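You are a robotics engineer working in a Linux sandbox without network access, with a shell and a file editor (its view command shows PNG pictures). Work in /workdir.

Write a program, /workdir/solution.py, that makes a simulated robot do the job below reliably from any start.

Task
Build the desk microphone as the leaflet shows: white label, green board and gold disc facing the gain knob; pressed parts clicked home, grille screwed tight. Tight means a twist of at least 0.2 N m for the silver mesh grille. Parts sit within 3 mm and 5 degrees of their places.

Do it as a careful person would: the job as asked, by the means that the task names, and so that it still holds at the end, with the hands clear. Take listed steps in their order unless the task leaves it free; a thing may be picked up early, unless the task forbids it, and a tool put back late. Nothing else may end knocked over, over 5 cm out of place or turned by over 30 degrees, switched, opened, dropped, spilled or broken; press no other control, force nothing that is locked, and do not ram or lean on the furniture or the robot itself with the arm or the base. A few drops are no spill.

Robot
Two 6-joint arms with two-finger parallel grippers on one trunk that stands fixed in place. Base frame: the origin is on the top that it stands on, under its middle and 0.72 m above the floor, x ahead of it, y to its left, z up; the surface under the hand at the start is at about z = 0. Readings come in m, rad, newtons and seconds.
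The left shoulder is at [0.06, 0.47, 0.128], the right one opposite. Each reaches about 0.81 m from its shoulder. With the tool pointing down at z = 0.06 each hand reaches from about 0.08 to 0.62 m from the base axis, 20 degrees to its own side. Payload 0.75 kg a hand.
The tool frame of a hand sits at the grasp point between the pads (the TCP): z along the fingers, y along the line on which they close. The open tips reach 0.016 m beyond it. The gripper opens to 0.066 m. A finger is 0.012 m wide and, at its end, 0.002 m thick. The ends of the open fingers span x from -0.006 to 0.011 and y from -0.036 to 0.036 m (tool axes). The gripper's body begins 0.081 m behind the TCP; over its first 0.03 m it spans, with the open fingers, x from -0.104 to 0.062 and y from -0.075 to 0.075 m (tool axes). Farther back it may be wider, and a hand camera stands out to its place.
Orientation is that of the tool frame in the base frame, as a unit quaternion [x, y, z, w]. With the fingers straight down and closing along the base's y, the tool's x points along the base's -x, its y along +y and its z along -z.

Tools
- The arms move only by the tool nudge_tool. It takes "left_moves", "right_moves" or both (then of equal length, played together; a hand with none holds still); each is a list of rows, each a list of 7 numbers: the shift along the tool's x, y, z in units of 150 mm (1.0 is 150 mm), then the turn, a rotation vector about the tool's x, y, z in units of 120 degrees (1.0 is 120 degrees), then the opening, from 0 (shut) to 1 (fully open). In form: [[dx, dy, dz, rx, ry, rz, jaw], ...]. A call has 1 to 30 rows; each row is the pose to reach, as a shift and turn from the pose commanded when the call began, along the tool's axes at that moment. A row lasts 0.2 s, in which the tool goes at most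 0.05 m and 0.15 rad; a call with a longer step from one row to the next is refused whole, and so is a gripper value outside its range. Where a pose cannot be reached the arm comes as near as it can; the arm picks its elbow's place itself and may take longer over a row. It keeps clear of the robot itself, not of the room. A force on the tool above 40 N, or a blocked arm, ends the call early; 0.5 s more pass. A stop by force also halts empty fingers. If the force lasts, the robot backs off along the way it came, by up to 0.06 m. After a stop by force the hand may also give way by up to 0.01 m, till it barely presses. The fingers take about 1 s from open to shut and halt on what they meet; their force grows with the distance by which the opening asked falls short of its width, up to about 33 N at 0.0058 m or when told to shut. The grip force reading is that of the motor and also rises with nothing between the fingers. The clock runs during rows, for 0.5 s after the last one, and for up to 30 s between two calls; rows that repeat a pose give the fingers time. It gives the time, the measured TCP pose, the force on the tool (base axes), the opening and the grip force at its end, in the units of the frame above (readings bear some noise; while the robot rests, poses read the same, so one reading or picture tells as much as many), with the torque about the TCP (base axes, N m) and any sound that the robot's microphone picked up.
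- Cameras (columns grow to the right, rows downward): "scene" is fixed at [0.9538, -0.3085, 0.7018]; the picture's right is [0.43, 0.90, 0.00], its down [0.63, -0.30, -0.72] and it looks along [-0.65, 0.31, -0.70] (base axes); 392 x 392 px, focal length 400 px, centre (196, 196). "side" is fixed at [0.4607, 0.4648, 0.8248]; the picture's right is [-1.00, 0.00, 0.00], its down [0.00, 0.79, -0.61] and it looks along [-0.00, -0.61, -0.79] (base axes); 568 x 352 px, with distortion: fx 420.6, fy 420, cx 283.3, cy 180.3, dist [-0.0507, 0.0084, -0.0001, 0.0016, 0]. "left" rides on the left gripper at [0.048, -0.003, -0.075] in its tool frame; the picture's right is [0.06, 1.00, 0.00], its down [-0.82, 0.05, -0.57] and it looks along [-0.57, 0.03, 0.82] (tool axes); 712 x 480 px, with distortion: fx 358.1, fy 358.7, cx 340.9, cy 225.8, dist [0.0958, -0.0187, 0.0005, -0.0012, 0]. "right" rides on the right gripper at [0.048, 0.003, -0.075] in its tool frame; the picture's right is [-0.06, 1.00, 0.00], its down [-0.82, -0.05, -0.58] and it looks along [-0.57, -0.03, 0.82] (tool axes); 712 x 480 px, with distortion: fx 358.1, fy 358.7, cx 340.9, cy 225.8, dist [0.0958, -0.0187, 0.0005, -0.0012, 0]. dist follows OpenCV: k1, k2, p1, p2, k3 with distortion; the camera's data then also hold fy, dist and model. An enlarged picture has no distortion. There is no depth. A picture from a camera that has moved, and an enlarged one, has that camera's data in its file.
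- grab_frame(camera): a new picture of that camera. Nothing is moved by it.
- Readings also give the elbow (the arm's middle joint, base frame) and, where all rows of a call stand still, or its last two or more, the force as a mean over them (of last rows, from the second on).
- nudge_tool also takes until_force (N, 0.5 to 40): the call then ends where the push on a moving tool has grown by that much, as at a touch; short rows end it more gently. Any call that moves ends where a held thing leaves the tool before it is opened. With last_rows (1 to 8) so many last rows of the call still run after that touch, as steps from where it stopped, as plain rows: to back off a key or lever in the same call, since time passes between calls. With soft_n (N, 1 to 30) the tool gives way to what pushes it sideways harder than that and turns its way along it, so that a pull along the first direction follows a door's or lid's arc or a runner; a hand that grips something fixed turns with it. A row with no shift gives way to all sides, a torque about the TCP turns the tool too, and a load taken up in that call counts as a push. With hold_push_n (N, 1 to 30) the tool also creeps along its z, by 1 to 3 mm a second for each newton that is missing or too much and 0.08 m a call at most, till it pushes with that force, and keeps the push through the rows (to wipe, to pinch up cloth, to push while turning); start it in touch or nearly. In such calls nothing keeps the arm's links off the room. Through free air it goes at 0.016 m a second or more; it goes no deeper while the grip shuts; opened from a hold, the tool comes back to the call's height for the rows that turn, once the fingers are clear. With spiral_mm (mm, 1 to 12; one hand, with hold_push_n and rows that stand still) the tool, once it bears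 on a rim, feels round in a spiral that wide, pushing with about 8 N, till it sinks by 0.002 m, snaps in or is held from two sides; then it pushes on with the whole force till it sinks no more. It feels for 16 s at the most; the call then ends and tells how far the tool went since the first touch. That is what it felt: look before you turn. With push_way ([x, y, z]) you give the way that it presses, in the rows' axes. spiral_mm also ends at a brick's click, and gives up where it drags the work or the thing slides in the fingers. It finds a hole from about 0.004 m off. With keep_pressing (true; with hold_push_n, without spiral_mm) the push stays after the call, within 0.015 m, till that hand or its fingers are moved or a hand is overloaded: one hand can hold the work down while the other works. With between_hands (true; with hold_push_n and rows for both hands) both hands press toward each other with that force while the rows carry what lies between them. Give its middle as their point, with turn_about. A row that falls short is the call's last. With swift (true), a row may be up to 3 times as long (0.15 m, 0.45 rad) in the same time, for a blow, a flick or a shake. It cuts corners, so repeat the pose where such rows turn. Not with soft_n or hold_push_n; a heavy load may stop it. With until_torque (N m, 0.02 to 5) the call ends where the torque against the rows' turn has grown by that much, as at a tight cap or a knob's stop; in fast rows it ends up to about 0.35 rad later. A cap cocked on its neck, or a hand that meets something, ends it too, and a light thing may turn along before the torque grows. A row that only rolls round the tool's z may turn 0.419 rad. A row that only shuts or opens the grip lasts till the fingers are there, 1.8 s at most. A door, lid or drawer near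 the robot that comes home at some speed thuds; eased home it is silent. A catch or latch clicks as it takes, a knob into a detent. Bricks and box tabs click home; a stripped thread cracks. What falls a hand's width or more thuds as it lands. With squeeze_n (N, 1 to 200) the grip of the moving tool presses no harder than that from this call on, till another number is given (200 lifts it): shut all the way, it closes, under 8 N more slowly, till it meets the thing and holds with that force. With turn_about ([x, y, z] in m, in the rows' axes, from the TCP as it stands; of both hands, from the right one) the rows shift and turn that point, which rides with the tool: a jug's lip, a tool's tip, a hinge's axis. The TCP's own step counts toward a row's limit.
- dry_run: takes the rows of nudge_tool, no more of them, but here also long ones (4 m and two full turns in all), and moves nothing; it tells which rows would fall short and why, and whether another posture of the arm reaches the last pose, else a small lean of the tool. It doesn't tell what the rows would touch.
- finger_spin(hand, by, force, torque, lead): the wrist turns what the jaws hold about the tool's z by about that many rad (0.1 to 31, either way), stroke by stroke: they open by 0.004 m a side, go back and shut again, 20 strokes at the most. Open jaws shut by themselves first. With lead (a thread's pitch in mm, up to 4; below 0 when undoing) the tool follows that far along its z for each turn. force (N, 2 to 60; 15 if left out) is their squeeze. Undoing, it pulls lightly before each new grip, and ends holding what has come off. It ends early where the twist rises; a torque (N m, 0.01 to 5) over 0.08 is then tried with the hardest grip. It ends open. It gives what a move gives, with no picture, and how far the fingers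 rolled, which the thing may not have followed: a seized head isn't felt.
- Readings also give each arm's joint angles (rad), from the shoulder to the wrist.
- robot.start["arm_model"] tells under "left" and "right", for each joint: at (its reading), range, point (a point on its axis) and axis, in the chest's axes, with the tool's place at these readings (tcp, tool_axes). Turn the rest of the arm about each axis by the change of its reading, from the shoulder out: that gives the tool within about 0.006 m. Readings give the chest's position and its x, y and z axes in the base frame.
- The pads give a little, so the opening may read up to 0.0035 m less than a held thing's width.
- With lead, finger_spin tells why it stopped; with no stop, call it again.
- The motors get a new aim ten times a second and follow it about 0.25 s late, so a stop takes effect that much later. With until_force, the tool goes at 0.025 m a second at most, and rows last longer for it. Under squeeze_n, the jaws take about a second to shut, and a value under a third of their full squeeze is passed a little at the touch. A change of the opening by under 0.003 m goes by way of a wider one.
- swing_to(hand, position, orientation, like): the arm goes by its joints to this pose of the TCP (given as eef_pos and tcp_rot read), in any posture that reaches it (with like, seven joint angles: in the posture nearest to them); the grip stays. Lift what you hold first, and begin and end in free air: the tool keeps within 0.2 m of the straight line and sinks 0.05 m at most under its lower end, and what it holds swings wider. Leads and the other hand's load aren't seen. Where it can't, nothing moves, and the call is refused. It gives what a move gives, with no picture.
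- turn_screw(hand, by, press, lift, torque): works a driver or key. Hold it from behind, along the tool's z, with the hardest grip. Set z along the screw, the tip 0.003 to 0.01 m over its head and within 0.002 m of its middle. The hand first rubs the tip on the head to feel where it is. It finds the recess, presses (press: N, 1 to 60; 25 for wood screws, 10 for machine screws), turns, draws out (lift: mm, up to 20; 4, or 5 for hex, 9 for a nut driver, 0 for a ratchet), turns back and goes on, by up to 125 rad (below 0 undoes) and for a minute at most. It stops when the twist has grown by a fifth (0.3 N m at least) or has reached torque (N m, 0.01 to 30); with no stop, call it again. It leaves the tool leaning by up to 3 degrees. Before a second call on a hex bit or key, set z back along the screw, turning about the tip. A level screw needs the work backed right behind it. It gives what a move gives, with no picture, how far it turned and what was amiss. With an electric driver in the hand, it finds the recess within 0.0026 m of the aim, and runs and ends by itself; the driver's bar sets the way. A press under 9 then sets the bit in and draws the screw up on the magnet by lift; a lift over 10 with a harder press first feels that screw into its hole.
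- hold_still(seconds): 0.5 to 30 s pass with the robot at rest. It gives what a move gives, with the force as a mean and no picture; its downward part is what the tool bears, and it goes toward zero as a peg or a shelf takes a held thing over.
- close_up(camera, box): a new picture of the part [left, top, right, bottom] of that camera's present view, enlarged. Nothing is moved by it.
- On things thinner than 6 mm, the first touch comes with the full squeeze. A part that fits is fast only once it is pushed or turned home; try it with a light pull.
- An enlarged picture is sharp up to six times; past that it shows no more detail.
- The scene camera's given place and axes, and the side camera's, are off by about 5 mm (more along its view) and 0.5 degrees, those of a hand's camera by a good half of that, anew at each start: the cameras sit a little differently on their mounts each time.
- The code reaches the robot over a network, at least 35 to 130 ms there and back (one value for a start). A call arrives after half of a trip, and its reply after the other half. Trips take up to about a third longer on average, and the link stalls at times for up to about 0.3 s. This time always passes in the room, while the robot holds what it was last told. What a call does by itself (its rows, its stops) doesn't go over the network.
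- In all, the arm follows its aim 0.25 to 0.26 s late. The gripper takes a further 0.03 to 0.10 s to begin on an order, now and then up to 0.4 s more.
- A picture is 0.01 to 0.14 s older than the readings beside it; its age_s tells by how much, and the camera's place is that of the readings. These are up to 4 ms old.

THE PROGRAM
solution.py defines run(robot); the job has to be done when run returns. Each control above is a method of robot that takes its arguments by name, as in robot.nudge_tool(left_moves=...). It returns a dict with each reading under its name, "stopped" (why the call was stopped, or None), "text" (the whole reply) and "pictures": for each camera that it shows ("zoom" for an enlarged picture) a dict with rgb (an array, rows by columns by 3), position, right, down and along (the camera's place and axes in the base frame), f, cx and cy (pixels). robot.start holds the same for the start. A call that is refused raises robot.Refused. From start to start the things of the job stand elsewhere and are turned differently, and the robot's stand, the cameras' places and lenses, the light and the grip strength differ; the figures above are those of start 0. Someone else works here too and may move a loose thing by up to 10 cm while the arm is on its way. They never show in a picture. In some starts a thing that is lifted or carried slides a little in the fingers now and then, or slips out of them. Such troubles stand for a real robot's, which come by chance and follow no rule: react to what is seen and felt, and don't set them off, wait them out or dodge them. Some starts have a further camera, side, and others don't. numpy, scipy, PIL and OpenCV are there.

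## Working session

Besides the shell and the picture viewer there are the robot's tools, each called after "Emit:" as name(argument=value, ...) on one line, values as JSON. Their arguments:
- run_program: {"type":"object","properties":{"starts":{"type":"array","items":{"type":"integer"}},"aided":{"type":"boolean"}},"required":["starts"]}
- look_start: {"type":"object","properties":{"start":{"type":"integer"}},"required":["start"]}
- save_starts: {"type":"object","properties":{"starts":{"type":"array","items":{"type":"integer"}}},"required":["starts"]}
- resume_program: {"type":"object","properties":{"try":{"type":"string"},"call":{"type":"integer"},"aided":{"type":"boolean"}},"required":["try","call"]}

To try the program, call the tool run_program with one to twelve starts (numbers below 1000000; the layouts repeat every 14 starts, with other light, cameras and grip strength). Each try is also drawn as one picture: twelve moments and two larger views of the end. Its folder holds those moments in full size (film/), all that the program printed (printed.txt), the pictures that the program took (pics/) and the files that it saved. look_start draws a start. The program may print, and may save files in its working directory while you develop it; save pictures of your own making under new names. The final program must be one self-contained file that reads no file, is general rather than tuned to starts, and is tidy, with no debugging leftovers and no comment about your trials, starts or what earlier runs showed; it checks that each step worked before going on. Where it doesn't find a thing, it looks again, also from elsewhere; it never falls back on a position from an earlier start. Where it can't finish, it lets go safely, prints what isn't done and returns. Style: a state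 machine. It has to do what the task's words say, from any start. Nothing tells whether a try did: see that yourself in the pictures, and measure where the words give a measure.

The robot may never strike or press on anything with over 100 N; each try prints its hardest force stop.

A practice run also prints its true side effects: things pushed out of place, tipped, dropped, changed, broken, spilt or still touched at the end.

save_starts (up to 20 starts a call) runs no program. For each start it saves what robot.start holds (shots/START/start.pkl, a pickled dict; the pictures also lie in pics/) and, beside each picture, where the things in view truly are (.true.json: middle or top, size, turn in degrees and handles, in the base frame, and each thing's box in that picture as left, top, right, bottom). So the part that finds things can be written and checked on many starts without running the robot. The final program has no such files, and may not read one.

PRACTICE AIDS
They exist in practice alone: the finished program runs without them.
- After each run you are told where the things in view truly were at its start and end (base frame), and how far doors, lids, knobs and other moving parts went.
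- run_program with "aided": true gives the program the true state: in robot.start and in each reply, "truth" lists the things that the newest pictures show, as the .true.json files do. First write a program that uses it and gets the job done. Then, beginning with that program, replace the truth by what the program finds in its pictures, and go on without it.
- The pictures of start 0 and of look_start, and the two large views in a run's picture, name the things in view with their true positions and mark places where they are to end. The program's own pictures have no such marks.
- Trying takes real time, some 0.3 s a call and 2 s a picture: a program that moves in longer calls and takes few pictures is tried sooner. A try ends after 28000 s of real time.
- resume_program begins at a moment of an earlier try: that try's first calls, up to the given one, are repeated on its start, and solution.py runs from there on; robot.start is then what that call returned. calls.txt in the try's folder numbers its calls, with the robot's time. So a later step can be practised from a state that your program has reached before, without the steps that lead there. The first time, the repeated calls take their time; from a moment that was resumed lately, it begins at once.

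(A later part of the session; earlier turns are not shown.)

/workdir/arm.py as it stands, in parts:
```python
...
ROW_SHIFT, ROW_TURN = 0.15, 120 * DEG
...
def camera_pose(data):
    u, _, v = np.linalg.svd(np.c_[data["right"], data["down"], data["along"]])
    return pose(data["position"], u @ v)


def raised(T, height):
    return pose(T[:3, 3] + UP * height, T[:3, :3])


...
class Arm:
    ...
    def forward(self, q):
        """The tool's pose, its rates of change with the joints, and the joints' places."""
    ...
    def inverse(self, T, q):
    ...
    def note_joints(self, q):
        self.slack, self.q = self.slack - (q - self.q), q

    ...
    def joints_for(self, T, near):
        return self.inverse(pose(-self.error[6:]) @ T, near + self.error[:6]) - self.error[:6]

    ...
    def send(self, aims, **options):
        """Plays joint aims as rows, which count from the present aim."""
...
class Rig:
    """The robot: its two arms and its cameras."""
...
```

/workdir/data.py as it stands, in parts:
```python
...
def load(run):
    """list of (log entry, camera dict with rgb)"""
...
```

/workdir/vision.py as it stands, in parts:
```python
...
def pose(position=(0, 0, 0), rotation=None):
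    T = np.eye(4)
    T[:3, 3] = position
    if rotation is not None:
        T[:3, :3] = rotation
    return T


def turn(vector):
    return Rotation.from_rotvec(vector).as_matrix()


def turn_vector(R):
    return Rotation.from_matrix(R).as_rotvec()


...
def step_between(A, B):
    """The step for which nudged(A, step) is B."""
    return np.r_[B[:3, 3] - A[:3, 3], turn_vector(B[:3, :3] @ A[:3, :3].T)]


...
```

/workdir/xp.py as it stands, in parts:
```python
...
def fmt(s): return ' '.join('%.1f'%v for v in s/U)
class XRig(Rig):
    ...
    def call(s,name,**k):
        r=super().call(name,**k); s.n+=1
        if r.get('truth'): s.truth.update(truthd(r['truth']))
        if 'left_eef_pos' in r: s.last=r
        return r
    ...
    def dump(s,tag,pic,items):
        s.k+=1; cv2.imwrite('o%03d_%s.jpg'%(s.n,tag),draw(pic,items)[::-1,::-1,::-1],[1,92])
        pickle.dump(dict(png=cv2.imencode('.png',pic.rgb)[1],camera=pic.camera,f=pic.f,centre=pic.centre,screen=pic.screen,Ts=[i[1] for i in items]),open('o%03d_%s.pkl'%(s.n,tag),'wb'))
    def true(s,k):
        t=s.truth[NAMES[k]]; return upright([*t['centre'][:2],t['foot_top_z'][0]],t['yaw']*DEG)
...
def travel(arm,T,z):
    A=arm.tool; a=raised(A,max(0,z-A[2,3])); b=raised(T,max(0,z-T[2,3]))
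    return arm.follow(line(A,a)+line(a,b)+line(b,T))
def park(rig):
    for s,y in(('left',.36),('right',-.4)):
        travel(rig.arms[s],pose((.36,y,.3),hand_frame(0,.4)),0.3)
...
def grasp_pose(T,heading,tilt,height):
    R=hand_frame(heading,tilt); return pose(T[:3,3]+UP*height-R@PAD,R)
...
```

```bash
cd /workdir && cat runs/011_start13/printed.txt
```

```text
again        73.6 [0. 0. 0. 0. 0. 0.] [0. 0. 0. 0. 0. 0.] [-0.1 -0.2  1.1]
again        73.6 [-0. -0. -0.  0. -0. -0.] [-0. -0.  0.  0. -0. -0.] [-0.1 -0.2  1.1]
again        73.6 [-0. -0. -0.  0. -0. -0.] [-0. -0.  0.  0. -0. -0.] [-0.1 -0.2  1.1]
zero         74.9 [-0. -0. -0.  0. -0. -0.] [-0. -0.  0.  0. -0. -0.] [ 0.8  0.2 -0.2]
zero         75.8 [-0.04 -0.   -0.09  0.   -0.   -0.  ] [-0.   -0.01 -0.01 -0.    0.02  0.  ] [-0.4  0.3  0. ]
zero         76.8 [-0.04 -0.01 -0.09  0.   -0.    0.  ] [ 0.   -0.01 -0.01 -0.01  0.01  0.01] [ 0.2 -0.1  0.4]
zero         77.8 [-0.04 -0.01 -0.09  0.   -0.    0.  ] [ 0.   -0.01 -0.01 -0.01  0.01  0.01] [0.5 0.4 0.8]
zero         78.7 [-0.04 -0.01 -0.09  0.   -0.    0.  ] [ 0.   -0.01 -0.01 -0.01  0.01  0.01] [ 0.4 -0.3 -0.3]
zero         79.6 [-0.05 -0.01 -0.09  0.   -0.    0.  ] [ 0.   -0.01 -0.01 -0.    0.01  0.01] [ 0.6 -0.3  0.4]
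rest        141.0 [-0.02 -0.18 -0.23  0.03 -0.02  0.04] [-0.02 -0.03  0.   -0.02  0.    0.04] [ 0.4 -0.3  0.5]
+2          141.9 [-0.03 -0.19 -1.23  0.03 -0.02  0.04] [-0.04 -0.15  0.   -0.02  0.12  0.05] [-2.1 -2.6  0.9]
-           142.9 [-0.05 -0.29 -0.23  0.03 -0.03  0.05] [-0.03 -0.02 -0.01 -0.01 -0.    0.03] [0.8 0.8 0.3]
+2          143.8 [-0.01 -0.29 -1.14  0.03 -0.03  0.05] [-0.05 -0.14  0.01 -0.02  0.1   0.03] [-1.4 -3.8  0.6]
-           144.8 [-0.12 -0.29 -0.11  0.04 -0.04  0.05] [-0.02 -0.01 -0.01 -0.02 -0.03  0.04] [1.2 3.  2. ]
+2          145.7 [-0.31 -0.18 -1.17  0.1  -0.14  0.07] [-0.01 -0.18  0.07 -0.05 -0.06  0.11] [0.7 1.2 2.9]
-           146.7 [-0.25 -0.07 -0.08  0.1  -0.14  0.07] [ 0.02 -0.05  0.09 -0.04 -0.2   0.12] [-0.7 -0.3  1.3]
+2          147.7 [-0.22 -0.17 -0.98  0.09 -0.13  0.08] [-0.01 -0.16  0.08 -0.05 -0.08  0.11] [-1.1  0.3  2.5]
-           148.6 [-0.2  -0.07  0.01  0.09 -0.13  0.08] [ 0.02 -0.04  0.09 -0.04 -0.2   0.12] [0.  0.7 1. ]
rest        209.9 [ 0.4  -0.47  1.01  0.04 -0.02  0.15] [-0.04  0.08  0.1   0.01 -0.2   0.09] [-0.5 -0.4 -0.8]
+3          210.9 [ 0.4  -0.46  1.01 -0.06 -0.02  0.15] [-0.09  0.11  0.06  0.15 -0.14 -0.04] [ 0.2  0.1 -1.2]
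-           211.8 [ 0.4  -0.47  1.01  0.04 -0.01  0.15] [-0.04  0.09  0.09  0.   -0.2   0.09] [-0.1  1.3 -0.5]
+3          212.8 [ 0.41 -0.46  1.02 -0.06 -0.01  0.16] [-0.09  0.11  0.06  0.15 -0.13 -0.04] [-1.1  0.5 -0.7]
-           213.7 [ 0.5  -0.48  0.98  0.04 -0.    0.16] [-0.05  0.07  0.11  0.01 -0.19  0.08] [ 0.1  0.8 -0.5]
+3          214.7 [ 0.5  -0.48  0.98 -0.06 -0.    0.16] [-0.09  0.1   0.08  0.15 -0.13 -0.04] [-0.4  0.3 -0.5]
-           215.6 [ 0.51 -0.48  0.98  0.04  0.    0.16] [-0.05  0.08  0.11  0.01 -0.19  0.09] [0.9 1.6 1.4]
+3          216.6 [ 0.52 -0.48  0.99 -0.07  0.    0.17] [-0.09  0.1   0.07  0.15 -0.12 -0.04] [0.  1.7 0.7]
-           217.5 [ 0.65 -0.5   1.04  0.04  0.01  0.17] [-0.06  0.07  0.14  0.01 -0.2   0.08] [0.5 2.2 0.3]
rest        278.9 [ 0.66 -0.48  1.04  0.03  0.01  0.16] [-0.05  0.07  0.14  0.01 -0.2   0.07] [ 0.5 -0.4 -0.3]
+2          279.9 [ 0.89 -1.62 -2.39  0.14 -0.01  0.28] [-0.22 -0.35  0.16 -0.08  0.16  0.16] [-2.7 -4.7  1. ]
-           280.8 [ 2.76 -0.59  7.45 -0.16  0.55  0.27] [-0.05  0.89  0.11  0.06 -0.41  0.05] [ 2.5  4.3 -2.3]
+2          281.7 [ 1.04 -1.57 -1.65  0.13  0.03  0.28] [-0.21 -0.26  0.16 -0.09  0.1   0.16] [-2.  -4.7  1.2]
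-           282.7 [ 2.67 -0.8   8.4  -0.11  0.49  0.27] [-0.04  0.99  0.13  0.04 -0.61  0.07] [ 1.8  4.6 -2.3]
+2          283.6 [ 0.48 -2.06 -1.24  0.18 -0.1   0.28] [-0.24 -0.17  0.1  -0.05 -0.05  0.11] [-1.7 -3.7  1.9]
-           284.6 [ 3.09 -0.53  8.51 -0.17  0.63  0.27] [-0.03  1.01  0.12  0.04 -0.47  0.07] [ 1.6  5.6 -2.7]
+2          285.5 [ 0.74 -1.87 -1.53  0.15 -0.06  0.28] [-0.23 -0.23  0.15 -0.05  0.    0.11] [-0.7 -2.1  1.6]
-           286.5 [ 2.83 -0.47  8.35 -0.2   0.67  0.27] [-0.02  1.05  0.01  0.03 -0.35  0.09] [ 1.6  2.4 -3.7]
rest        347.8 [ 0.72 -1.25  2.72 -0.03  0.12  0.22] [-0.13  0.38 -0.05  0.08 -0.18  0.01] [0.4 0.1 0.7]
+4          348.8 [ 1.16 -0.9  -0.67  0.23  0.04  0.16] [-0.07 -0.21  0.27 -0.25 -0.1   0.24] [-4.8 -7.9 -2.6]
-           349.7 [ 1.18  1.45  5.08 -0.15  0.64  0.03] [ 0.25  0.71 -0.21 -0.22  0.11  0.34] [3.8 6.2 0.6]
+4          350.9 [ 1.4  -0.22 -0.39 -0.05  0.16 -0.11] [-0.09 -0.14  0.19  0.02  0.12 -0.21] [-4.1 -7.8 -1.6]
-           351.8 [ 0.68  0.96  4.72 -0.47  0.68 -0.03] [ 0.07  0.85 -0.53  0.19  0.49 -0.14] [3.9 7.6 2.1]
+4          352.8 [ 3.28 -1.01  1.81 -0.03  0.11  0.34] [-0.24 -0.11  0.72  0.16 -0.45 -0.05] [-2.8 -6.6 -3.2]
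-           353.7 [ 2.35  0.13  5.96 -0.14  0.77 -0.19] [ 0.08  0.81 -0.14 -0.21  0.08 -0.07] [5.1 8.9 0.2]
+4          354.7 [ 2.84 -1.43  1.5   0.08  0.07  0.22] [-0.23 -0.11  0.63  0.04 -0.45 -0.08] [-3.2 -6.6 -1.8]
-           355.6 [ 1.14 -0.23  4.94 -0.24  0.59  0.12] [-0.01  0.8  -0.36  0.02  0.2   0.04] [ 4.   8.2 -0.1]
rest        417.0 [ 1.62 -1.01  2.08 -0.1   0.19  0.25] [-0.18  0.21  0.14  0.16 -0.11 -0.07] [ 1.   0.3 -0.1]
```

```bash
cd /workdir && cat > t8.py <<'EOF'
import pickle,numpy as np,sys
from arm import *
np.set_printoptions(linewidth=200,suppress=True,precision=2)
class R: pass
rb=R(); rb.start=pickle.load(open('shots/13/start.pkl','rb'))
rig=Rig(rb); arm=rig.arms['right']
print(rb.start['arm_model']['right'])
D=180/np.pi
for run,name in (('010_start13','low'),('010_start13','near'),('010_start0','low')):
    L=[l for l in pickle.load(open('runs/%s/L.pkl'%run,'rb')) if l['tag'].startswith(name)]
    z=[l for l in L if 'zero' in l['tag']][0]; r0=z['qr']; q0=z['q']
    print(run,name)
    for l in L:
        if 'step' in l['tag'] or ('stair' in l['tag'] and name=='near'):
            J=arm.forward(l['q'])[1]
            print('%-12s'%l['tag'],(l['aim']-q0-l['qr']+r0)*D,J.T@np.r_[l['F'],l['M']],J[:3].T@l['F'],l['M'])
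EOF
python3 t8.py
```

```text
{'at': [-0.00367, -0.06859, 0.0, 1.69855, -0.00052, 1.5242, -0.00471], 'range': [[-3.05433, 3.05433], [-1.81514, 1.22173], [0.0, 0.0], [0.03491, 3.10669], [-3.05433, 3.05433], [-1.8326, 2.19911], [-3.05433, 3.05433]], 'point': [[0.06, -0.47, -0.048], [0.06, -0.47, 0.0], [0.06, -0.47, 0.0], [0.0988, -0.4701, 0.3034], [0.2985, -0.4709, 0.2916], [0.3983, -0.4712, 0.2857], [0.397, -0.4713, 0.181]], 'axis': [[0.0, 0.0, 1.0], [0.0036, 1.0, 0.0], [0.0, 0.0, 0.0], [0.0036, 1.0, 0.0], [0.9982, -0.0036, -0.0591], [0.0036, 1.0, -0.0005], [-0.0125, -0.0004, -0.9999]], 'slides': [False, False, False, False, False, False, False], 'tcp': [0.3959, -0.4713, 0.086], 'tool_axes': [[-0.9999, -0.0004, 0.0117], [-0.0004, 1.0, -0.0004], [-0.0117, -0.0004, -0.9999]]}
010_start13 low
low step     [ 0.17 -0.72 -0.22  0.13  1.03  0.25] [-0.42  0.57 -2.47 -0.11 -2.07 -0.07] [-0.4   0.88 -2.17  0.   -1.76  0.  ] [ 0.21 -0.25 -0.02]
low step     [ 0.    0.8  -1.32 -0.4   0.46  0.52] [ 0.7   0.14  2.45  0.01  1.8  -0.04] [ 0.62 -0.13  2.17  0.05  1.52 -0.  ] [-0.25  0.11  0.08]
low step     [-0.34  0.66 -0.75  0.04  0.23 -0.31] [ 0.62  0.17  2.53  0.09  1.87 -0.02] [ 0.52 -0.13  2.22  0.03  1.55 -0.  ] [-0.22  0.23  0.1 ]
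low step     [ 0.23 -0.86  0.11  0.17  0.69  0.  ] [-0.17  0.53 -2.82  0.   -2.22 -0.09] [-0.2   0.75 -2.59  0.09 -1.99  0.  ] [ 0.16 -0.18  0.03]
010_start13 near
near stair   [ 0.05 -0.16  0.11  0.03  0.05  0.04] [-0.09  0.52  0.19 -0.06 -0.35  0.01] [-0.07  0.74  0.41 -0.04 -0.13  0.  ] [ 0.13 -0.18 -0.02]
near stair   [ 0.1  -0.32  0.23  0.06  0.11  0.08] [-0.25  0.2  -0.76 -0.11 -0.8   0.01] [-0.25  0.42 -0.54 -0.14 -0.58  0.  ] [ 0.17 -0.14  0.  ]
near stair   [-0.14 -0.48  0.35  0.09  0.16 -0.05] [-0.16 -0.26 -2.03 -0.04 -1.39 -0.02] [-0.2  -0.03 -1.8  -0.11 -1.16  0.  ] [ 0.21 -0.12  0.04]
near stair   [-0.1  -0.64  0.46  0.23  0.21 -0.13] [-0.14  0.2  -1.86  0.03 -1.5   0.05] [-0.11  0.4  -1.65 -0.06 -1.3   0.  ] [ 0.2  -0.09 -0.03]
near stair   [-0.05 -0.69  0.46  0.26  0.26 -0.09] [-0.12  0.17 -2.28 -0.01 -1.8   0.03] [-0.1   0.43 -2.02 -0.05 -1.55  0.  ] [ 0.2  -0.16 -0.02]
near stair   [-0.17 -0.67  0.4   0.29  0.32 -0.33] [ 0.12 -0.03 -2.5   0.1  -1.82 -0.02] [ 0.08  0.2  -2.27  0.04 -1.59  0.  ] [ 0.2  -0.13  0.04]
near stair   [-0.13 -0.6   0.52  0.32  0.2  -0.29] [ 0.1   0.35 -1.96  0.06 -1.72 -0.04] [ 0.05  0.63 -1.68  0.03 -1.44  0.  ] [ 0.22 -0.18  0.05]
near stair   [-0.19 -0.59  0.52  0.35  0.13 -0.25] [-0.19  0.17 -2.08 -0.02 -1.71  0.03] [-0.18  0.45 -1.8  -0.1  -1.42  0.  ] [ 0.25 -0.16 -0.01]
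near stair   [-0.15 -0.52  0.35  0.5   0.19 -0.33] [-0.36 -0.13 -2.58 -0.11 -1.77  0.05] [-0.33  0.04 -2.42 -0.19 -1.6   0.  ] [ 0.17 -0.07 -0.03]
near stair   [-0.21 -0.4   0.35  0.53  0.07 -0.29] [ 0.   -0.2  -2.54  0.07 -1.78  0.02] [ 0.    0.06 -2.28 -0.   -1.52  0.  ] [ 0.23 -0.14  0.  ]
near stair   [-0.26 -0.12  0.23  0.5   0.01 -0.33] [-0.27 -0.24 -2.1  -0.09 -1.46  0.04] [-0.24  0.01 -1.85 -0.14 -1.22  0.  ] [ 0.2  -0.15 -0.03]
near stair   [-0.31  0.04  0.12  0.47 -0.04 -0.37] [-0.17 -0.19 -0.93  0.01 -0.45  0.05] [-0.15 -0.25 -0.99 -0.09 -0.51  0.  ] [ 0.03  0.11 -0.02]
near stair   [-0.36  0.2   0.    0.44 -0.09 -0.41] [-0.01 -0.07  0.28  0.03  0.32 -0.01] [-0.04 -0.18  0.17 -0.02  0.21 -0.  ] [-0.03  0.12  0.03]
near stair   [-0.4   0.36 -0.11  0.41 -0.14 -0.45] [-0.03 -0.01  0.    0.04  0.06  0.03] [-0.02 -0.07 -0.06 -0.01  0.    0.  ] [ 0.    0.08 -0.01]
near stair   [-0.45  0.52 -0.23  0.38 -0.2  -0.49] [-0.15  0.03  0.99 -0.02  0.71  0.03] [-0.13 -0.06  0.9  -0.07  0.62 -0.  ] [-0.02  0.1  -0.02]
near stair   [-0.5   0.33 -0.34  0.35 -0.25 -0.53] [-0.12  0.67  2.31 -0.04  1.32  0.02] [-0.11  0.47  2.11 -0.06  1.12 -0.  ] [-0.12  0.16 -0.01]
near stair   [-0.55  0.44 -0.46  0.32 -0.19 -0.45] [ 0.1   0.27  1.97  0.05  1.4  -0.01] [ 0.09 -0.03  1.67  0.05  1.11 -0.  ] [-0.2   0.22  0.01]
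near stair   [-0.48  0.48 -0.46  0.29 -0.24 -0.44] [ 0.03  0.55  2.24 -0.04  1.41 -0.01] [ 0.04  0.27  1.96  0.03  1.13 -0.  ] [-0.24  0.16 -0.01]
near stair   [-0.53  0.36 -0.52  0.26 -0.23 -0.48] [0.3  0.51 2.66 0.17 1.73 0.01] [ 0.32  0.21  2.36  0.18  1.43 -0.  ] [-0.22  0.21 -0.02]
near stair   [-0.4   0.29 -0.4   0.23 -0.29 -0.29] [ 0.26  0.5   2.65  0.1   1.67 -0.01] [ 0.27  0.27  2.42  0.15  1.44 -0.  ] [-0.2   0.13 -0.01]
near stair   [-0.22  0.27 -0.34  0.08 -0.22 -0.15] [ 0.29  0.23  2.28  0.1   1.6  -0.02] [ 0.29 -0.03  2.02  0.16  1.34 -0.  ] [-0.22  0.15  0.  ]
near stair   [-0.27  0.32 -0.34  0.05 -0.28 -0.19] [ 0.13  0.66  2.51 -0.02  1.54 -0.02] [ 0.14  0.38  2.22  0.08  1.25 -0.  ] [-0.27  0.14 -0.01]
near stair   [-0.31  0.19 -0.23  0.02 -0.21 -0.23] [ 0.33  0.32  2.18  0.08  1.5  -0.04] [ 0.32  0.05  1.91  0.18  1.23 -0.  ] [-0.26  0.13  0.01]
near stair   [-0.36  0.35 -0.35 -0.01 -0.27 -0.27] [ 0.16  0.56  2.38  0.03  1.52 -0.01] [ 0.17  0.26  2.07  0.09  1.22 -0.  ] [-0.26  0.18 -0.01]
near stair   [-0.41  0.11 -0.06  0.14 -0.32 -0.2 ] [0.25 0.78 2.75 0.24 1.38 0.04] [ 0.27  0.79  2.76  0.16  1.39 -0.  ] [ 0.07  0.05 -0.02]
near stair   [-0.46  0.04 -0.12  0.11 -0.37 -0.24] [-0.06  0.71  2.74  0.04  1.47  0.06] [-0.01  0.65  2.68  0.    1.41 -0.  ] [-0.02  0.07 -0.05]
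near stair   [-0.39  0.09 -0.12  0.08 -0.42 -0.28] [-0.03  0.85  2.88  0.1   1.58  0.05] [-0.01  0.68  2.71 -0.    1.41 -0.  ] [-0.04  0.19 -0.02]
near stair   [-0.44  0.19 -0.12  0.39 -0.19 -0.32] [-0.07  0.22  1.23  0.08  0.93  0.05] [-0.05 -0.06  0.95 -0.03  0.65 -0.  ] [-0.11  0.28 -0.02]
near stair   [-0.48  0.24 -0.23  0.36 -0.24 -0.36] [0.07 0.43 2.36 0.15 1.51 0.06] [ 0.11  0.21  2.14  0.07  1.29 -0.  ] [-0.09  0.22 -0.04]
near stair   [-0.53  0.28 -0.23  0.33 -0.3  -0.4 ] [0.25 0.39 2.32 0.21 1.56 0.05] [ 0.29  0.11  2.04  0.17  1.28 -0.  ] [-0.16  0.23 -0.04]
near stair   [-0.48  0.12 -0.12  0.36 -0.13 -0.36] [0.13 0.35 1.66 0.1  1.16 0.01] [ 0.14  0.05  1.35  0.08  0.86 -0.  ] [-0.19  0.24 -0.01]
near stair   [-0.44 -0.04 -0.    0.39 -0.08 -0.32] [-0.16  0.67  1.72 -0.01  0.77  0.03] [-0.15  0.67  1.73 -0.07  0.78 -0.  ] [ 0.05  0.04 -0.01]
near stair   [-0.39 -0.2   0.11  0.42 -0.02 -0.39] [ 0.07  0.16  0.1  -0.03  0.11 -0.05] [ 0.03  0.01 -0.05  0.01 -0.04 -0.  ] [-0.13  0.08  0.04]
near stair   [-0.34 -0.36  0.23  0.34  0.03 -0.24] [ 0.3   0.17 -1.21  0.09 -0.83 -0.01] [ 0.31  0.11 -1.28  0.16 -0.89  0.  ] [-0.1   0.   -0.01]
near stair   [-0.29 -0.52  0.34  0.37  0.08 -0.2 ] [ 0.09  0.02 -0.96 -0.04 -0.61 -0.03] [ 0.08 -0.02 -1.    0.04 -0.65  0.  ] [-0.08 -0.02  0.01]
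near stair   [-0.25 -0.68  0.46  0.4   0.13 -0.16] [ 0.03  0.21 -1.07  0.04 -0.97  0.04] [ 0.07  0.39 -0.9   0.03 -0.79  0.  ] [ 0.12 -0.13 -0.04]
near stair   [-0.2  -0.84  0.57  0.43  0.19 -0.12] [ 0.13  0.3  -1.68  0.02 -1.43 -0.03] [ 0.11  0.51 -1.47  0.05 -1.23  0.  ] [ 0.12 -0.17  0.02]
near stair   [-0.27 -0.77  0.57  0.46  0.24 -0.19] [ 0.    0.22 -2.12  0.02 -1.71 -0.01] [-0.02  0.46 -1.88 -0.01 -1.47  0.  ] [ 0.19 -0.15  0.02]
near stair   [-0.22 -0.76  0.69  0.49  0.06 -0.15] [-0.39  0.03 -2.31 -0.21 -1.79 -0.01] [-0.41  0.33 -2.01 -0.23 -1.49  0.  ] [ 0.22 -0.21  0.02]
near stair   [-0.29 -0.63  0.57  0.52  0.11 -0.17] [-0.25  0.01 -2.42 -0.14 -1.77 -0.01] [-0.27  0.22 -2.21 -0.15 -1.56  0.  ] [ 0.15 -0.14  0.02]
near step    [-0.   -0.6   0.46  0.36  0.06 -0.04] [-0.23 -0.21 -2.62 -0.24 -1.88 -0.05] [-0.25  0.1  -2.3  -0.14 -1.56  0.  ] [ 0.14 -0.3   0.02]
near step    [-0.29  0.29 -0.4   0.   -0.17 -0.11] [0.31 0.5  1.93 0.28 1.23 0.08] [ 0.37  0.24  1.67  0.21  0.96 -0.  ] [-0.13  0.24 -0.06]
near step    [-0.34  0.2  -0.41  0.27 -0.23 -0.19] [0.39 0.4  2.18 0.31 1.46 0.04] [ 0.41  0.12  1.9   0.23  1.18 -0.  ] [-0.13  0.26 -0.02]
near step    [-0.17 -0.52  0.29  0.63  0.23 -0.11] [ 0.16  0.24 -1.78  0.01 -1.54 -0.03] [ 0.15  0.52 -1.49  0.08 -1.25  0.  ] [ 0.14 -0.26  0.01]
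010_start0 low
low step     [ 0.17 -0.49  0.35  0.07 -0.06  0.08] [-0.58 -0.28 -3.33 -0.02 -2.26  0.01] [-0.5  -0.09 -3.14  0.05 -2.06  0.  ] [ 0.08 -0.2  -0.08]
low step     [ 0.23  0.8  -0.63 -0.74 -0.69  0.69] [ 0.05  0.64  3.08 -0.13  1.97  0.03] [ 0.02  0.41  2.85 -0.19  1.74 -0.  ] [-0.13  0.2   0.03]
low step     [-0.17  0.95 -0.58 -0.42 -0.8   0.21] [ 0.28  0.84  3.28 -0.    2.06  0.05] [ 0.25  0.62  3.06 -0.12  1.83 -0.  ] [-0.08  0.24  0.03]
low step     [ 0.11 -0.69  0.29 -0.06 -0.11  0.4 ] [-1.28  0.27 -3.11 -0.27 -2.12 -0.05] [-1.33  0.15 -3.23 -0.2  -2.24  0.  ] [-0.13  0.04  0.05]
```

```bash
cd /workdir && cat > t8.py <<'EOF'
import pickle,numpy as np,sys
from arm import *
np.set_printoptions(linewidth=200,suppress=True,precision=2)
class R: pass
rb=R(); rb.start=pickle.load(open('shots/13/start.pkl','rb'))
rig=Rig(rb); arm=rig.arms['right']
D=180/np.pi
for run,name in (('010_start13','low'),('010_start13','near'),('010_start0','low'),('010_start0','near')):
    L=[l for l in pickle.load(open('runs/%s/L.pkl'%run,'rb')) if l['tag'].startswith(name)]
    z=[l for l in L if 'zero' in l['tag']][0]; r0=z['qr']; q0=z['q']
    print(run,name)
    for i,l in enumerate(L):
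        if 'step' in l['tag'] or ('stair' in l['tag'] and name=='low' and '13' in run):
            T,J,P=arm.forward(l['q']); out=[]
            for back in(0.2,0.14):
                p=T[:3,3]-back*T[:3,2]; Jw=J.copy(); Jw[:3]+=np.cross(J[3:].T,p-T[:3,3]).T
                out.append(-Jw.T@np.r_[l['F'],l['M']])
            print('%-12s'%l['tag'],(l['aim']-q0-l['qr']+r0)*D,*out)
EOF
python3 t8.py
```

```text
010_start13 low
low stair    [ 0.05 -0.16  0.12 -0.2   0.05  0.15] [-0.07 -0.33  0.56  0.05 -0.13  0.  ] [-0.04 -0.09  0.81  0.02  0.11  0.  ]
low stair    [ 0.09 -0.32  0.23 -0.17  0.1   0.19] [-0.45 -0.35  0.5   0.05 -0.15  0.03] [-0.44 -0.12  0.73 -0.01  0.07  0.03]
low stair    [ 0.14 -0.48  0.23 -0.14  0.16  0.23] [-0.02 -0.94  1.03  0.03 -0.12  0.07] [ 0.05 -0.47  1.49  0.    0.35  0.07]
low stair    [ 0.08 -0.53  0.17 -0.11  0.21  0.27] [-0.19 -1.68  0.74 -0.01 -0.15 -0.01] [-0.12 -1.18  1.24 -0.05  0.35 -0.01]
low stair    [ 0.12 -0.69  0.   -0.08  0.26  0.2 ] [ 0.05 -2.17  0.75 -0.05 -0.27 -0.01] [ 0.15 -1.58  1.34 -0.07  0.33 -0.01]
low stair    [ 0.17 -0.85  0.   -0.05  0.31  0.24] [ 0.18 -2.53  0.87 -0.   -0.11  0.01] [ 0.29 -1.87  1.53 -0.    0.55  0.01]
low stair    [ 0.22 -0.89  0.12 -0.02  0.37  0.28] [ 0.1  -2.2   0.7  -0.06  0.07 -0.05] [ 0.19 -1.67  1.23 -0.07  0.6  -0.05]
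low stair    [ 0.21 -0.88  0.12  0.01  0.42  0.21] [ 0.25 -2.66  0.69 -0.08  0.07 -0.07] [ 0.35 -2.07  1.28 -0.07  0.68 -0.07]
low stair    [ 0.26 -0.92  0.12  0.04  0.47  0.13] [ 0.15 -2.17  0.94 -0.07 -0.   -0.02] [ 0.25 -1.57  1.55 -0.07  0.61 -0.02]
low stair    [ 0.19 -0.86 -0.05 -0.04  0.52  0.17] [ 0.2  -2.76  0.65  0.12 -0.22  0.07] [ 0.31 -2.12  1.29  0.13  0.43  0.07]
low stair    [ 0.14 -0.64 -0.34 -0.13  0.53  0.13] [-0.61 -1.66  0.58  0.06 -0.23  0.03] [-0.57 -1.21  1.04 -0.02  0.22  0.03]
low stair    [ 0.09 -0.48 -0.46 -0.28  0.48  0.21] [-0.2  -1.42  0.    0.09 -0.29  0.03] [-0.16 -1.17  0.26  0.06 -0.03  0.03]
low stair    [ 0.05 -0.32 -0.57 -0.31  0.54  0.28] [-0.12 -0.69 -0.62  0.04 -0.08  0.01] [-0.13 -0.76 -0.69  0.05 -0.15  0.01]
low stair    [-0.   -0.16 -0.51 -0.34  0.49  0.24] [ 0.05 -0.17 -1.23 -0.07  0.3  -0.05] [-0.   -0.56 -1.62 -0.04 -0.09 -0.05]
low stair    [ 0.07  0.   -0.51 -0.37  0.43  0.31] [-0.01  0.4  -1.02 -0.03  0.26 -0.05] [-0.07 -0.01 -1.43 -0.   -0.14 -0.05]
low stair    [ 0.02  0.16 -0.51 -0.4   0.38  0.27] [-0.35  0.63 -1.16 -0.01  0.21 -0.03] [-0.44  0.15 -1.64 -0.01 -0.27 -0.03]
low stair    [ 0.03  0.32 -0.63 -0.43  0.33  0.41] [-0.26  0.86 -1.01  0.04  0.11  0.04] [-0.33  0.41 -1.46  0.05 -0.34  0.04]
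low stair    [-0.02  0.48 -0.69 -0.46  0.28  0.37] [-0.24  1.04 -1.09  0.04 -0.01  0.03] [-0.32  0.56 -1.57  0.05 -0.5   0.03]
low stair    [ 0.05  0.47 -0.57 -0.49  0.22  0.44] [-0.12  1.43 -1.14  0.03 -0.01  0.01] [-0.21  0.87 -1.7   0.05 -0.57  0.01]
low stair    [ 0.11  0.52 -0.57 -0.63  0.17  0.57] [-0.2   1.78 -0.34  0.07 -0.22  0.02] [-0.27  1.44 -0.67  0.06 -0.56  0.02]
low stair    [ 0.18  0.5  -0.63 -0.14  0.23  0.13] [ 0.47  1.26 -0.63 -0.02 -0.26 -0.03] [ 0.44  0.92 -0.97  0.04 -0.59 -0.03]
low stair    [ 0.13  0.55 -0.75 -0.    0.47 -0.08] [-0.12  1.08 -0.57 -0.04 -0.31 -0.05] [-0.17  0.79 -0.86 -0.05 -0.6  -0.05]
low stair    [ 0.09  0.59 -0.75 -0.03  0.42 -0.12] [-0.01  1.07 -1.04 -0.03 -0.21 -0.05] [-0.08  0.63 -1.48 -0.01 -0.66 -0.05]
low stair    [ 0.04  0.58 -0.75 -0.06  0.36 -0.16] [ 0.05  1.07 -1.18 -0.01 -0.24 -0.01] [-0.01  0.59 -1.66  0.03 -0.72 -0.01]
low stair    [-0.01  0.46 -0.69 -0.09  0.31 -0.2 ] [-0.31  1.27 -1.03 -0.01 -0.21  0.01] [-0.39  0.8  -1.5  -0.01 -0.69  0.01]
low stair    [-0.06  0.5  -0.69 -0.12  0.49 -0.13] [-0.6   1.53 -0.47  0.09 -0.28  0.06] [-0.68  1.2  -0.79  0.04 -0.62  0.06]
low stair    [-0.1   0.38 -0.58 -0.15  0.43 -0.17] [-0.25  1.32 -0.87  0.04 -0.17  0.02] [-0.33  0.89 -1.31  0.04 -0.61  0.02]
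low stair    [-0.09  0.31 -0.52 -0.18  0.38 -0.15] [-0.02  1.24 -1.16  0.07 -0.12  0.03] [-0.09  0.72 -1.68  0.1  -0.64  0.03]
low stair    [-0.14  0.47 -0.63 -0.21  0.33 -0.19] [-0.31  1.5  -0.83  0.06 -0.21  0.04] [-0.39  1.06 -1.27  0.05 -0.66  0.04]
low stair    [-0.07  0.45 -0.52 -0.3   0.28  0.  ] [-0.21  1.46 -0.73  0.1  -0.17  0.08] [-0.27  1.04 -1.14  0.1  -0.59  0.08]
low stair    [ 0.09  0.29 -0.4  -0.27  0.33  0.16] [-0.68  0.47 -0.26  0.06 -0.21  0.04] [-0.73  0.35 -0.38 -0.   -0.34  0.04]
low stair    [ 0.14  0.13 -0.29 -0.24  0.38  0.2 ] [-0.   -0.36 -0.13  0.02 -0.08  0.04] [ 0.   -0.33 -0.1   0.03 -0.06  0.04]
low stair    [ 0.18 -0.03 -0.17 -0.21  0.43  0.24] [-0.1  -0.62  0.66 -0.02 -0.2   0.  ] [-0.06 -0.3   0.98 -0.05  0.12  0.  ]
low stair    [ 0.23 -0.19 -0.06 -0.18  0.49  0.16] [ 0.17 -0.86  0.21 -0.04 -0.01  0.01] [ 0.21 -0.67  0.4  -0.03  0.19  0.01]
low stair    [ 0.16 -0.35 -0.17 -0.15  0.54 -0.03] [ 0.45 -1.27  0.93 -0.1   0.02 -0.06] [ 0.54 -0.8   1.4  -0.08  0.5  -0.06]
low stair    [ 0.21 -0.51 -0.06 -0.12  0.59  0.01] [ 0.31 -1.55  0.86 -0.02  0.   -0.02] [ 0.4  -1.06  1.35 -0.01  0.5  -0.02]
low stair    [ 0.26 -0.67 -0.12 -0.09  0.64  0.05] [ 0.34 -1.28  1.04 -0.07 -0.09 -0.03] [ 0.44 -0.76  1.57 -0.06  0.44 -0.03]
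low stair    [ 0.31 -0.83 -0.   -0.06  0.7   0.03] [ 0.02 -1.87  0.56 -0.06  0.12 -0.02] [ 0.09 -1.44  0.99 -0.07  0.56 -0.02]
low stair    [ 0.24 -0.99 -0.    0.03  0.75 -0.04] [ 0.41 -2.21  0.63 -0.07  0.19 -0.07] [ 0.5  -1.72  1.13 -0.04  0.69 -0.07]
low stair    [ 0.29 -0.97  0.11  0.06  0.8   0.  ] [ 0.46 -2.44  0.78 -0.06  0.24 -0.03] [ 0.57 -1.88  1.35 -0.03  0.81 -0.03]
low step     [ 0.17 -0.72 -0.22  0.13  1.03  0.25] [ 0.13 -2.3   0.74  0.11  0.31  0.07] [ 0.21 -1.79  1.26  0.11  0.83  0.07]
low step     [ 0.    0.8  -1.32 -0.4   0.46  0.52] [-0.41  1.34 -0.96  0.05 -0.28  0.04] [-0.49  0.9  -1.41  0.03 -0.73  0.04]
low step     [-0.34  0.66 -0.75  0.04  0.23 -0.31] [-0.36  1.35 -1.   -0.06 -0.32  0.02] [-0.44  0.9  -1.46 -0.07 -0.78  0.02]
low step     [ 0.23 -0.86  0.11  0.17  0.69  0.  ] [-0.12 -2.5   0.84  0.09  0.22  0.09] [-0.04 -1.91  1.44  0.06  0.82  0.09]
010_start13 near
near step    [-0.   -0.6   0.46  0.36  0.06 -0.04] [ 0.18 -1.35  1.05  0.1   0.31  0.05] [ 0.19 -0.88  1.52  0.15  0.78  0.05]
near step    [-0.29  0.29 -0.4   0.   -0.17 -0.11] [-0.24  0.46 -0.97 -0.07 -0.26 -0.08] [-0.26  0.17 -1.26 -0.14 -0.55 -0.08]
near step    [-0.34  0.2  -0.41  0.27 -0.23 -0.19] [-0.32  0.79 -1.   -0.08 -0.28 -0.04] [-0.34  0.43 -1.35 -0.15 -0.63 -0.04]
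near step    [-0.17 -0.52  0.29  0.63  0.23 -0.11] [-0.13 -1.49  0.52  0.07  0.28  0.03] [-0.14 -1.11  0.9   0.05  0.66  0.03]
010_start0 low
low step     [ 0.17 -0.49  0.35  0.07 -0.06  0.08] [ 0.24 -1.75  1.29  0.07  0.2  -0.01] [ 0.34 -1.14  1.9   0.06  0.82 -0.01]
low step     [ 0.23  0.8  -0.63 -0.74 -0.69  0.69] [ 0.18  1.1  -1.34 -0.05 -0.23 -0.03] [ 0.11  0.58 -1.86  0.   -0.75 -0.03]
low step     [-0.17  0.95 -0.58 -0.42 -0.8   0.21] [-0.02  0.98 -1.46 -0.11 -0.22 -0.05] [-0.1   0.43 -2.   -0.08 -0.77 -0.05]
low step     [ 0.11 -0.69  0.29 -0.06 -0.11  0.4 ] [ 0.79 -2.45  0.93  0.07 -0.13  0.05] [ 0.94 -1.8   1.58  0.13  0.54  0.05]
010_start0 near
near step    [-0.06 -0.72  0.86  0.25 -0.06  0.02] [ 0.08 -1.24  1.15  0.04  0.18  0.04] [ 0.08 -0.77  1.62  0.06  0.66  0.04]
near step    [ 0.    0.   -0.11 -0.23 -0.4   0.23] [-0.02  0.63 -1.49  0.04 -0.18 -0.02] [-0.02  0.19 -1.93  0.03 -0.62 -0.02]
near step    [ 0.    0.37 -0.58 -0.36  0.06  0.26] [ 0.15  0.78 -1.31 -0.12 -0.19 -0.05] [ 0.16  0.35 -1.74 -0.09 -0.62 -0.05]
near step    [ 0.4  -0.8   0.86  0.   -0.11  0.4 ] [ 0.03 -1.28  1.08  0.12  0.24  0.04] [ 0.03 -0.82  1.54  0.13  0.7   0.04]
```

```bash
cd /workdir
cat > solution.py <<'EOF'
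import sys; sys.path.insert(0,'/workdir')
from xp import *
def run(robot):
    rig=XRig(robot); park(rig); arm=rig.arms['right']; L=[]
    S=rig.true('stand'); rad=np.arctan2(*(S[:3,3]-arm.shoulder)[1::-1])
    def cam():
        return arm.inverse(camera_pose(rig.call('close_up',camera='right',box=[300,200,418,280])['pictures']['zoom'])@inverse(arm.read_mount),arm.q)
    travel(arm,grasp_pose(S,rad+.3,25*DEG,0.13),0.25)
    def rest(n=2):
        for i in range(n): rig.call('hold_still',seconds=30)
    rest(); q0=cam()
    for inc,n,rows in (([.03,.07,-.13,.17,-.04,.06],20,1),([-.03,-.07,.13,-.17,.04,-.06],20,3),([.1,-.1,.2,-.1,.1,0],20,1),([-.1,.1,-.2,.1,-.1,0],20,1),([1,-1,1,2,-1,1],4,2),([-1,1,-1,-2,1,-1],4,2)):
        inc=np.array(inc)*DEG; a=q0.copy()
        for i in range(n):
            T=inverse(arm.forward(a)[0])@arm.forward(a+inc)[0]; a=a+inc
            rig.call('nudge_tool',right_moves=[np.r_[T[:3,3]/.15,turn_vector(T[:3,:3])/ROW_TURN,1].tolist()]*rows)
        rest(); q=cam(); print(inc/DEG,'asked',(inc*n/DEG).round(2),'got',((q-q0)/DEG).round(2),'miss',((q-a)/DEG).round(2),fmt(step_between(arm.forward(a)[0],arm.forward(q)[0]))); q0=q
EOF
```

```text
(no output)
```

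Emit:
run_program(starts=[13], aided=true)

```text
start 13: the program ran to its end; ended at 525 s after 112 calls; force stops 0; side effects: none; picture: runs/012_start13/film.png
truly, at the start (base frame, m): microphone desk stand middle [0.274, -0.014, 0.037], turned 48.0 degrees; blue body tube middle [0.174, -0.241, 0.032], turned 48.0 degrees; gold trim ring middle [0.427, 0.035, 0.012], turned 48.0 degrees; red foam windscreen middle [0.492, 0.105, 0.036], turned 48.0 degrees; orange gain knob middle [0.245, -0.164, 0.014], turned 48.0 degrees; black shock mount middle [0.165, -0.104, 0.023], turned 48.0 degrees; microphone chassis middle [0.101, -0.174, 0.056], turned 48.0 degrees; gold microphone capsule middle [0.354, 0.103, 0.027], turned 48.0 degrees; silver mesh grille middle [0.418, 0.173, 0.036], turned 48.0 degrees; leaflet middle [0.154, 0.234, 0.133], turned 47.0 degrees; microphone kit board middle [0.303, -0.041, 0.004], turned 48.0 degrees; folded purple t-shirt middle [0.502, 0.461, 0.031], turned 46.0 degrees; folded purple t-shirt middle [0.503, 0.453, 0.01], turned 44.0 degrees
truly, at the end (base frame, m): microphone desk stand middle [0.274, -0.014, 0.037], turned 48.0 degrees; blue body tube middle [0.174, -0.241, 0.032], turned 48.0 degrees; gold trim ring middle [0.427, 0.035, 0.012], turned 48.0 degrees; red foam windscreen middle [0.492, 0.105, 0.036], turned 48.0 degrees; orange gain knob middle [0.245, -0.164, 0.014], turned 48.0 degrees; black shock mount middle [0.165, -0.104, 0.023], turned 48.0 degrees; microphone chassis middle [0.101, -0.174, 0.056], turned 48.0 degrees; gold microphone capsule middle [0.354, 0.103, 0.027], turned 48.0 degrees; silver mesh grille middle [0.418, 0.173, 0.036], turned 48.0 degrees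; microphone kit board middle [0.303, -0.041, 0.004], turned 48.0 degrees; leaflet middle [0.154, 0.234, 0.133], turned 47.0 degrees; folded purple t-shirt middle [0.502, 0.461, 0.031], turned 46.0 degrees; folded purple t-shirt middle [0.503, 0.453, 0.01], turned 44.0 degrees; teal t-shirt middle [0.341, 0.633, 0.028], its own corners (two of the hem, then the upper outer ends) [[0.296, 0.744, 0.002], [0.303, 0.589, 0.001], [0.302, 0.618, 0.017], [0.371, 0.717, 0.001]], the middle of its top edge [0.374, 0.568, 0.006], 21% lying open
[ 0.03  0.07 -0.13  0.17 -0.04  0.06] asked [ 0.6  1.4 -2.6  3.4 -0.8  1.2] got [ 0.52  1.45 -2.49  3.33 -1.02  1.39] miss [-0.08  0.05  0.11 -0.07 -0.22  0.19] 1.1 -0.2 -0.9 0.0 -0.0 -0.3
[-0.03 -0.07  0.13 -0.17  0.04 -0.06] asked [-0.6 -1.4  2.6 -3.4  0.8 -1.2] got [-0.62 -1.11  2.34 -3.17  1.   -1.33] miss [-0.02  0.29 -0.26  0.23  0.2  -0.13] -0.1 0.8 -1.1 -0.1 0.3 0.1
[ 0.1 -0.1  0.2 -0.1  0.1  0. ] asked [ 2. -2.  4. -2.  2.  0.] got [ 1.95 -2.32  4.47 -2.07  1.69 -0.14] miss [-0.05 -0.32  0.47 -0.07 -0.31 -0.14] 0.1 -1.4 0.1 0.1 -0.2 0.1
[-0.1  0.1 -0.2  0.1 -0.1  0. ] asked [-2.  2. -4.  2. -2.  0.] got [-1.99  2.33 -4.63  2.01 -1.64 -0.1 ] miss [ 0.01  0.33 -0.63  0.01  0.36 -0.1 ] 0.6 1.7 0.7 -0.0 0.0 0.2
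[ 1. -1.  1.  2. -1.  1.] asked [ 4. -4.  4.  8. -4.  4.] got [ 4.07 -4.18  4.17  7.5  -4.02  4.09] miss [ 0.07 -0.18  0.17 -0.5  -0.02  0.09] 0.2 -1.1 0.1 -0.2 -0.4 0.1
[-1.  1. -1. -2.  1. -1.] asked [-4.  4. -4. -8.  4. -4.] got [-4.18  4.03 -3.95 -7.46  3.98 -3.92] miss [-0.18  0.03  0.05  0.54 -0.02  0.08] 0.1 -0.1 -0.4 0.2 0.5 -0.4
```

```bash
cd /workdir && cat > solution.py <<'EOF'
import sys; sys.path.insert(0,'/workdir')
from xp import *
K=np.array([150,200,150,50,70,30.])
def run(robot):
    rig=XRig(robot); park(rig); arm=rig.arms['right']; L=[]
    S=rig.true('stand'); P=S@pose((0,-0.12,0)); rad=np.arctan2(*(P[:3,3]-arm.shoulder)[1::-1])
    def cam():
        arm.note_joints(arm.inverse(camera_pose(rig.call('close_up',camera='right',box=[300,200,418,280])['pictures']['zoom'])@inverse(arm.read_mount),arm.q)); return arm.q
    def rest(n=2):
        for i in range(n): rig.call('hold_still',seconds=30)
    arm.jaw=0
    G=grasp_pose(P,rad+0.5,30*DEG,0.025); travel(arm,G,0.25); rest(); cam(); arm.slack[:]=0; G=arm.tool
    def aim(a):
        s=arm.q+arm.slack; arm.send([s+(a-s)*i/10 for i in range(1,11)])
    aim(arm.joints_for(raised(G,-0.032),arm.q)); rest(); q0=cam(); T0=arm.tool
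    J=arm.forward(q0)[1]; R=turn(UP*rad)
    for F,Mz in(((0,0,-10),0),((0,0,-20),0),((0,0,-28),0),((0,6,-25),0),((0,-6,-25),0),((6,0,-25),0),((-6,0,-25),0),((0,0,-10),0)):
        F=R@np.array(F,float); aim(q0+J[:3].T@F/K); first=arm.force; rest(); q=cam(); r=rig.last
        w=np.r_[r['right_mean force'],r['right_moment']]; tau=-arm.forward(q)[1].T@w
        print('F',(R.T@F).round(1),'first',(R.T@first).round(1),'mean',(R.T@w[:3]).round(1),w[3:],'moved',fmt(step_between(T0,arm.tool)),'slack',(arm.slack/DEG).round(2),'tau',tau.round(2),'K',(tau/arm.slack).round(0),r['stopped'])
        L.append(dict(q=q.copy(),slack=arm.slack.copy(),w=w))
    pickle.dump(L,open('L.pkl','wb'))
    aim(arm.joints_for(raised(G,0.05),arm.q))
EOF
```

```text
(no output)
```

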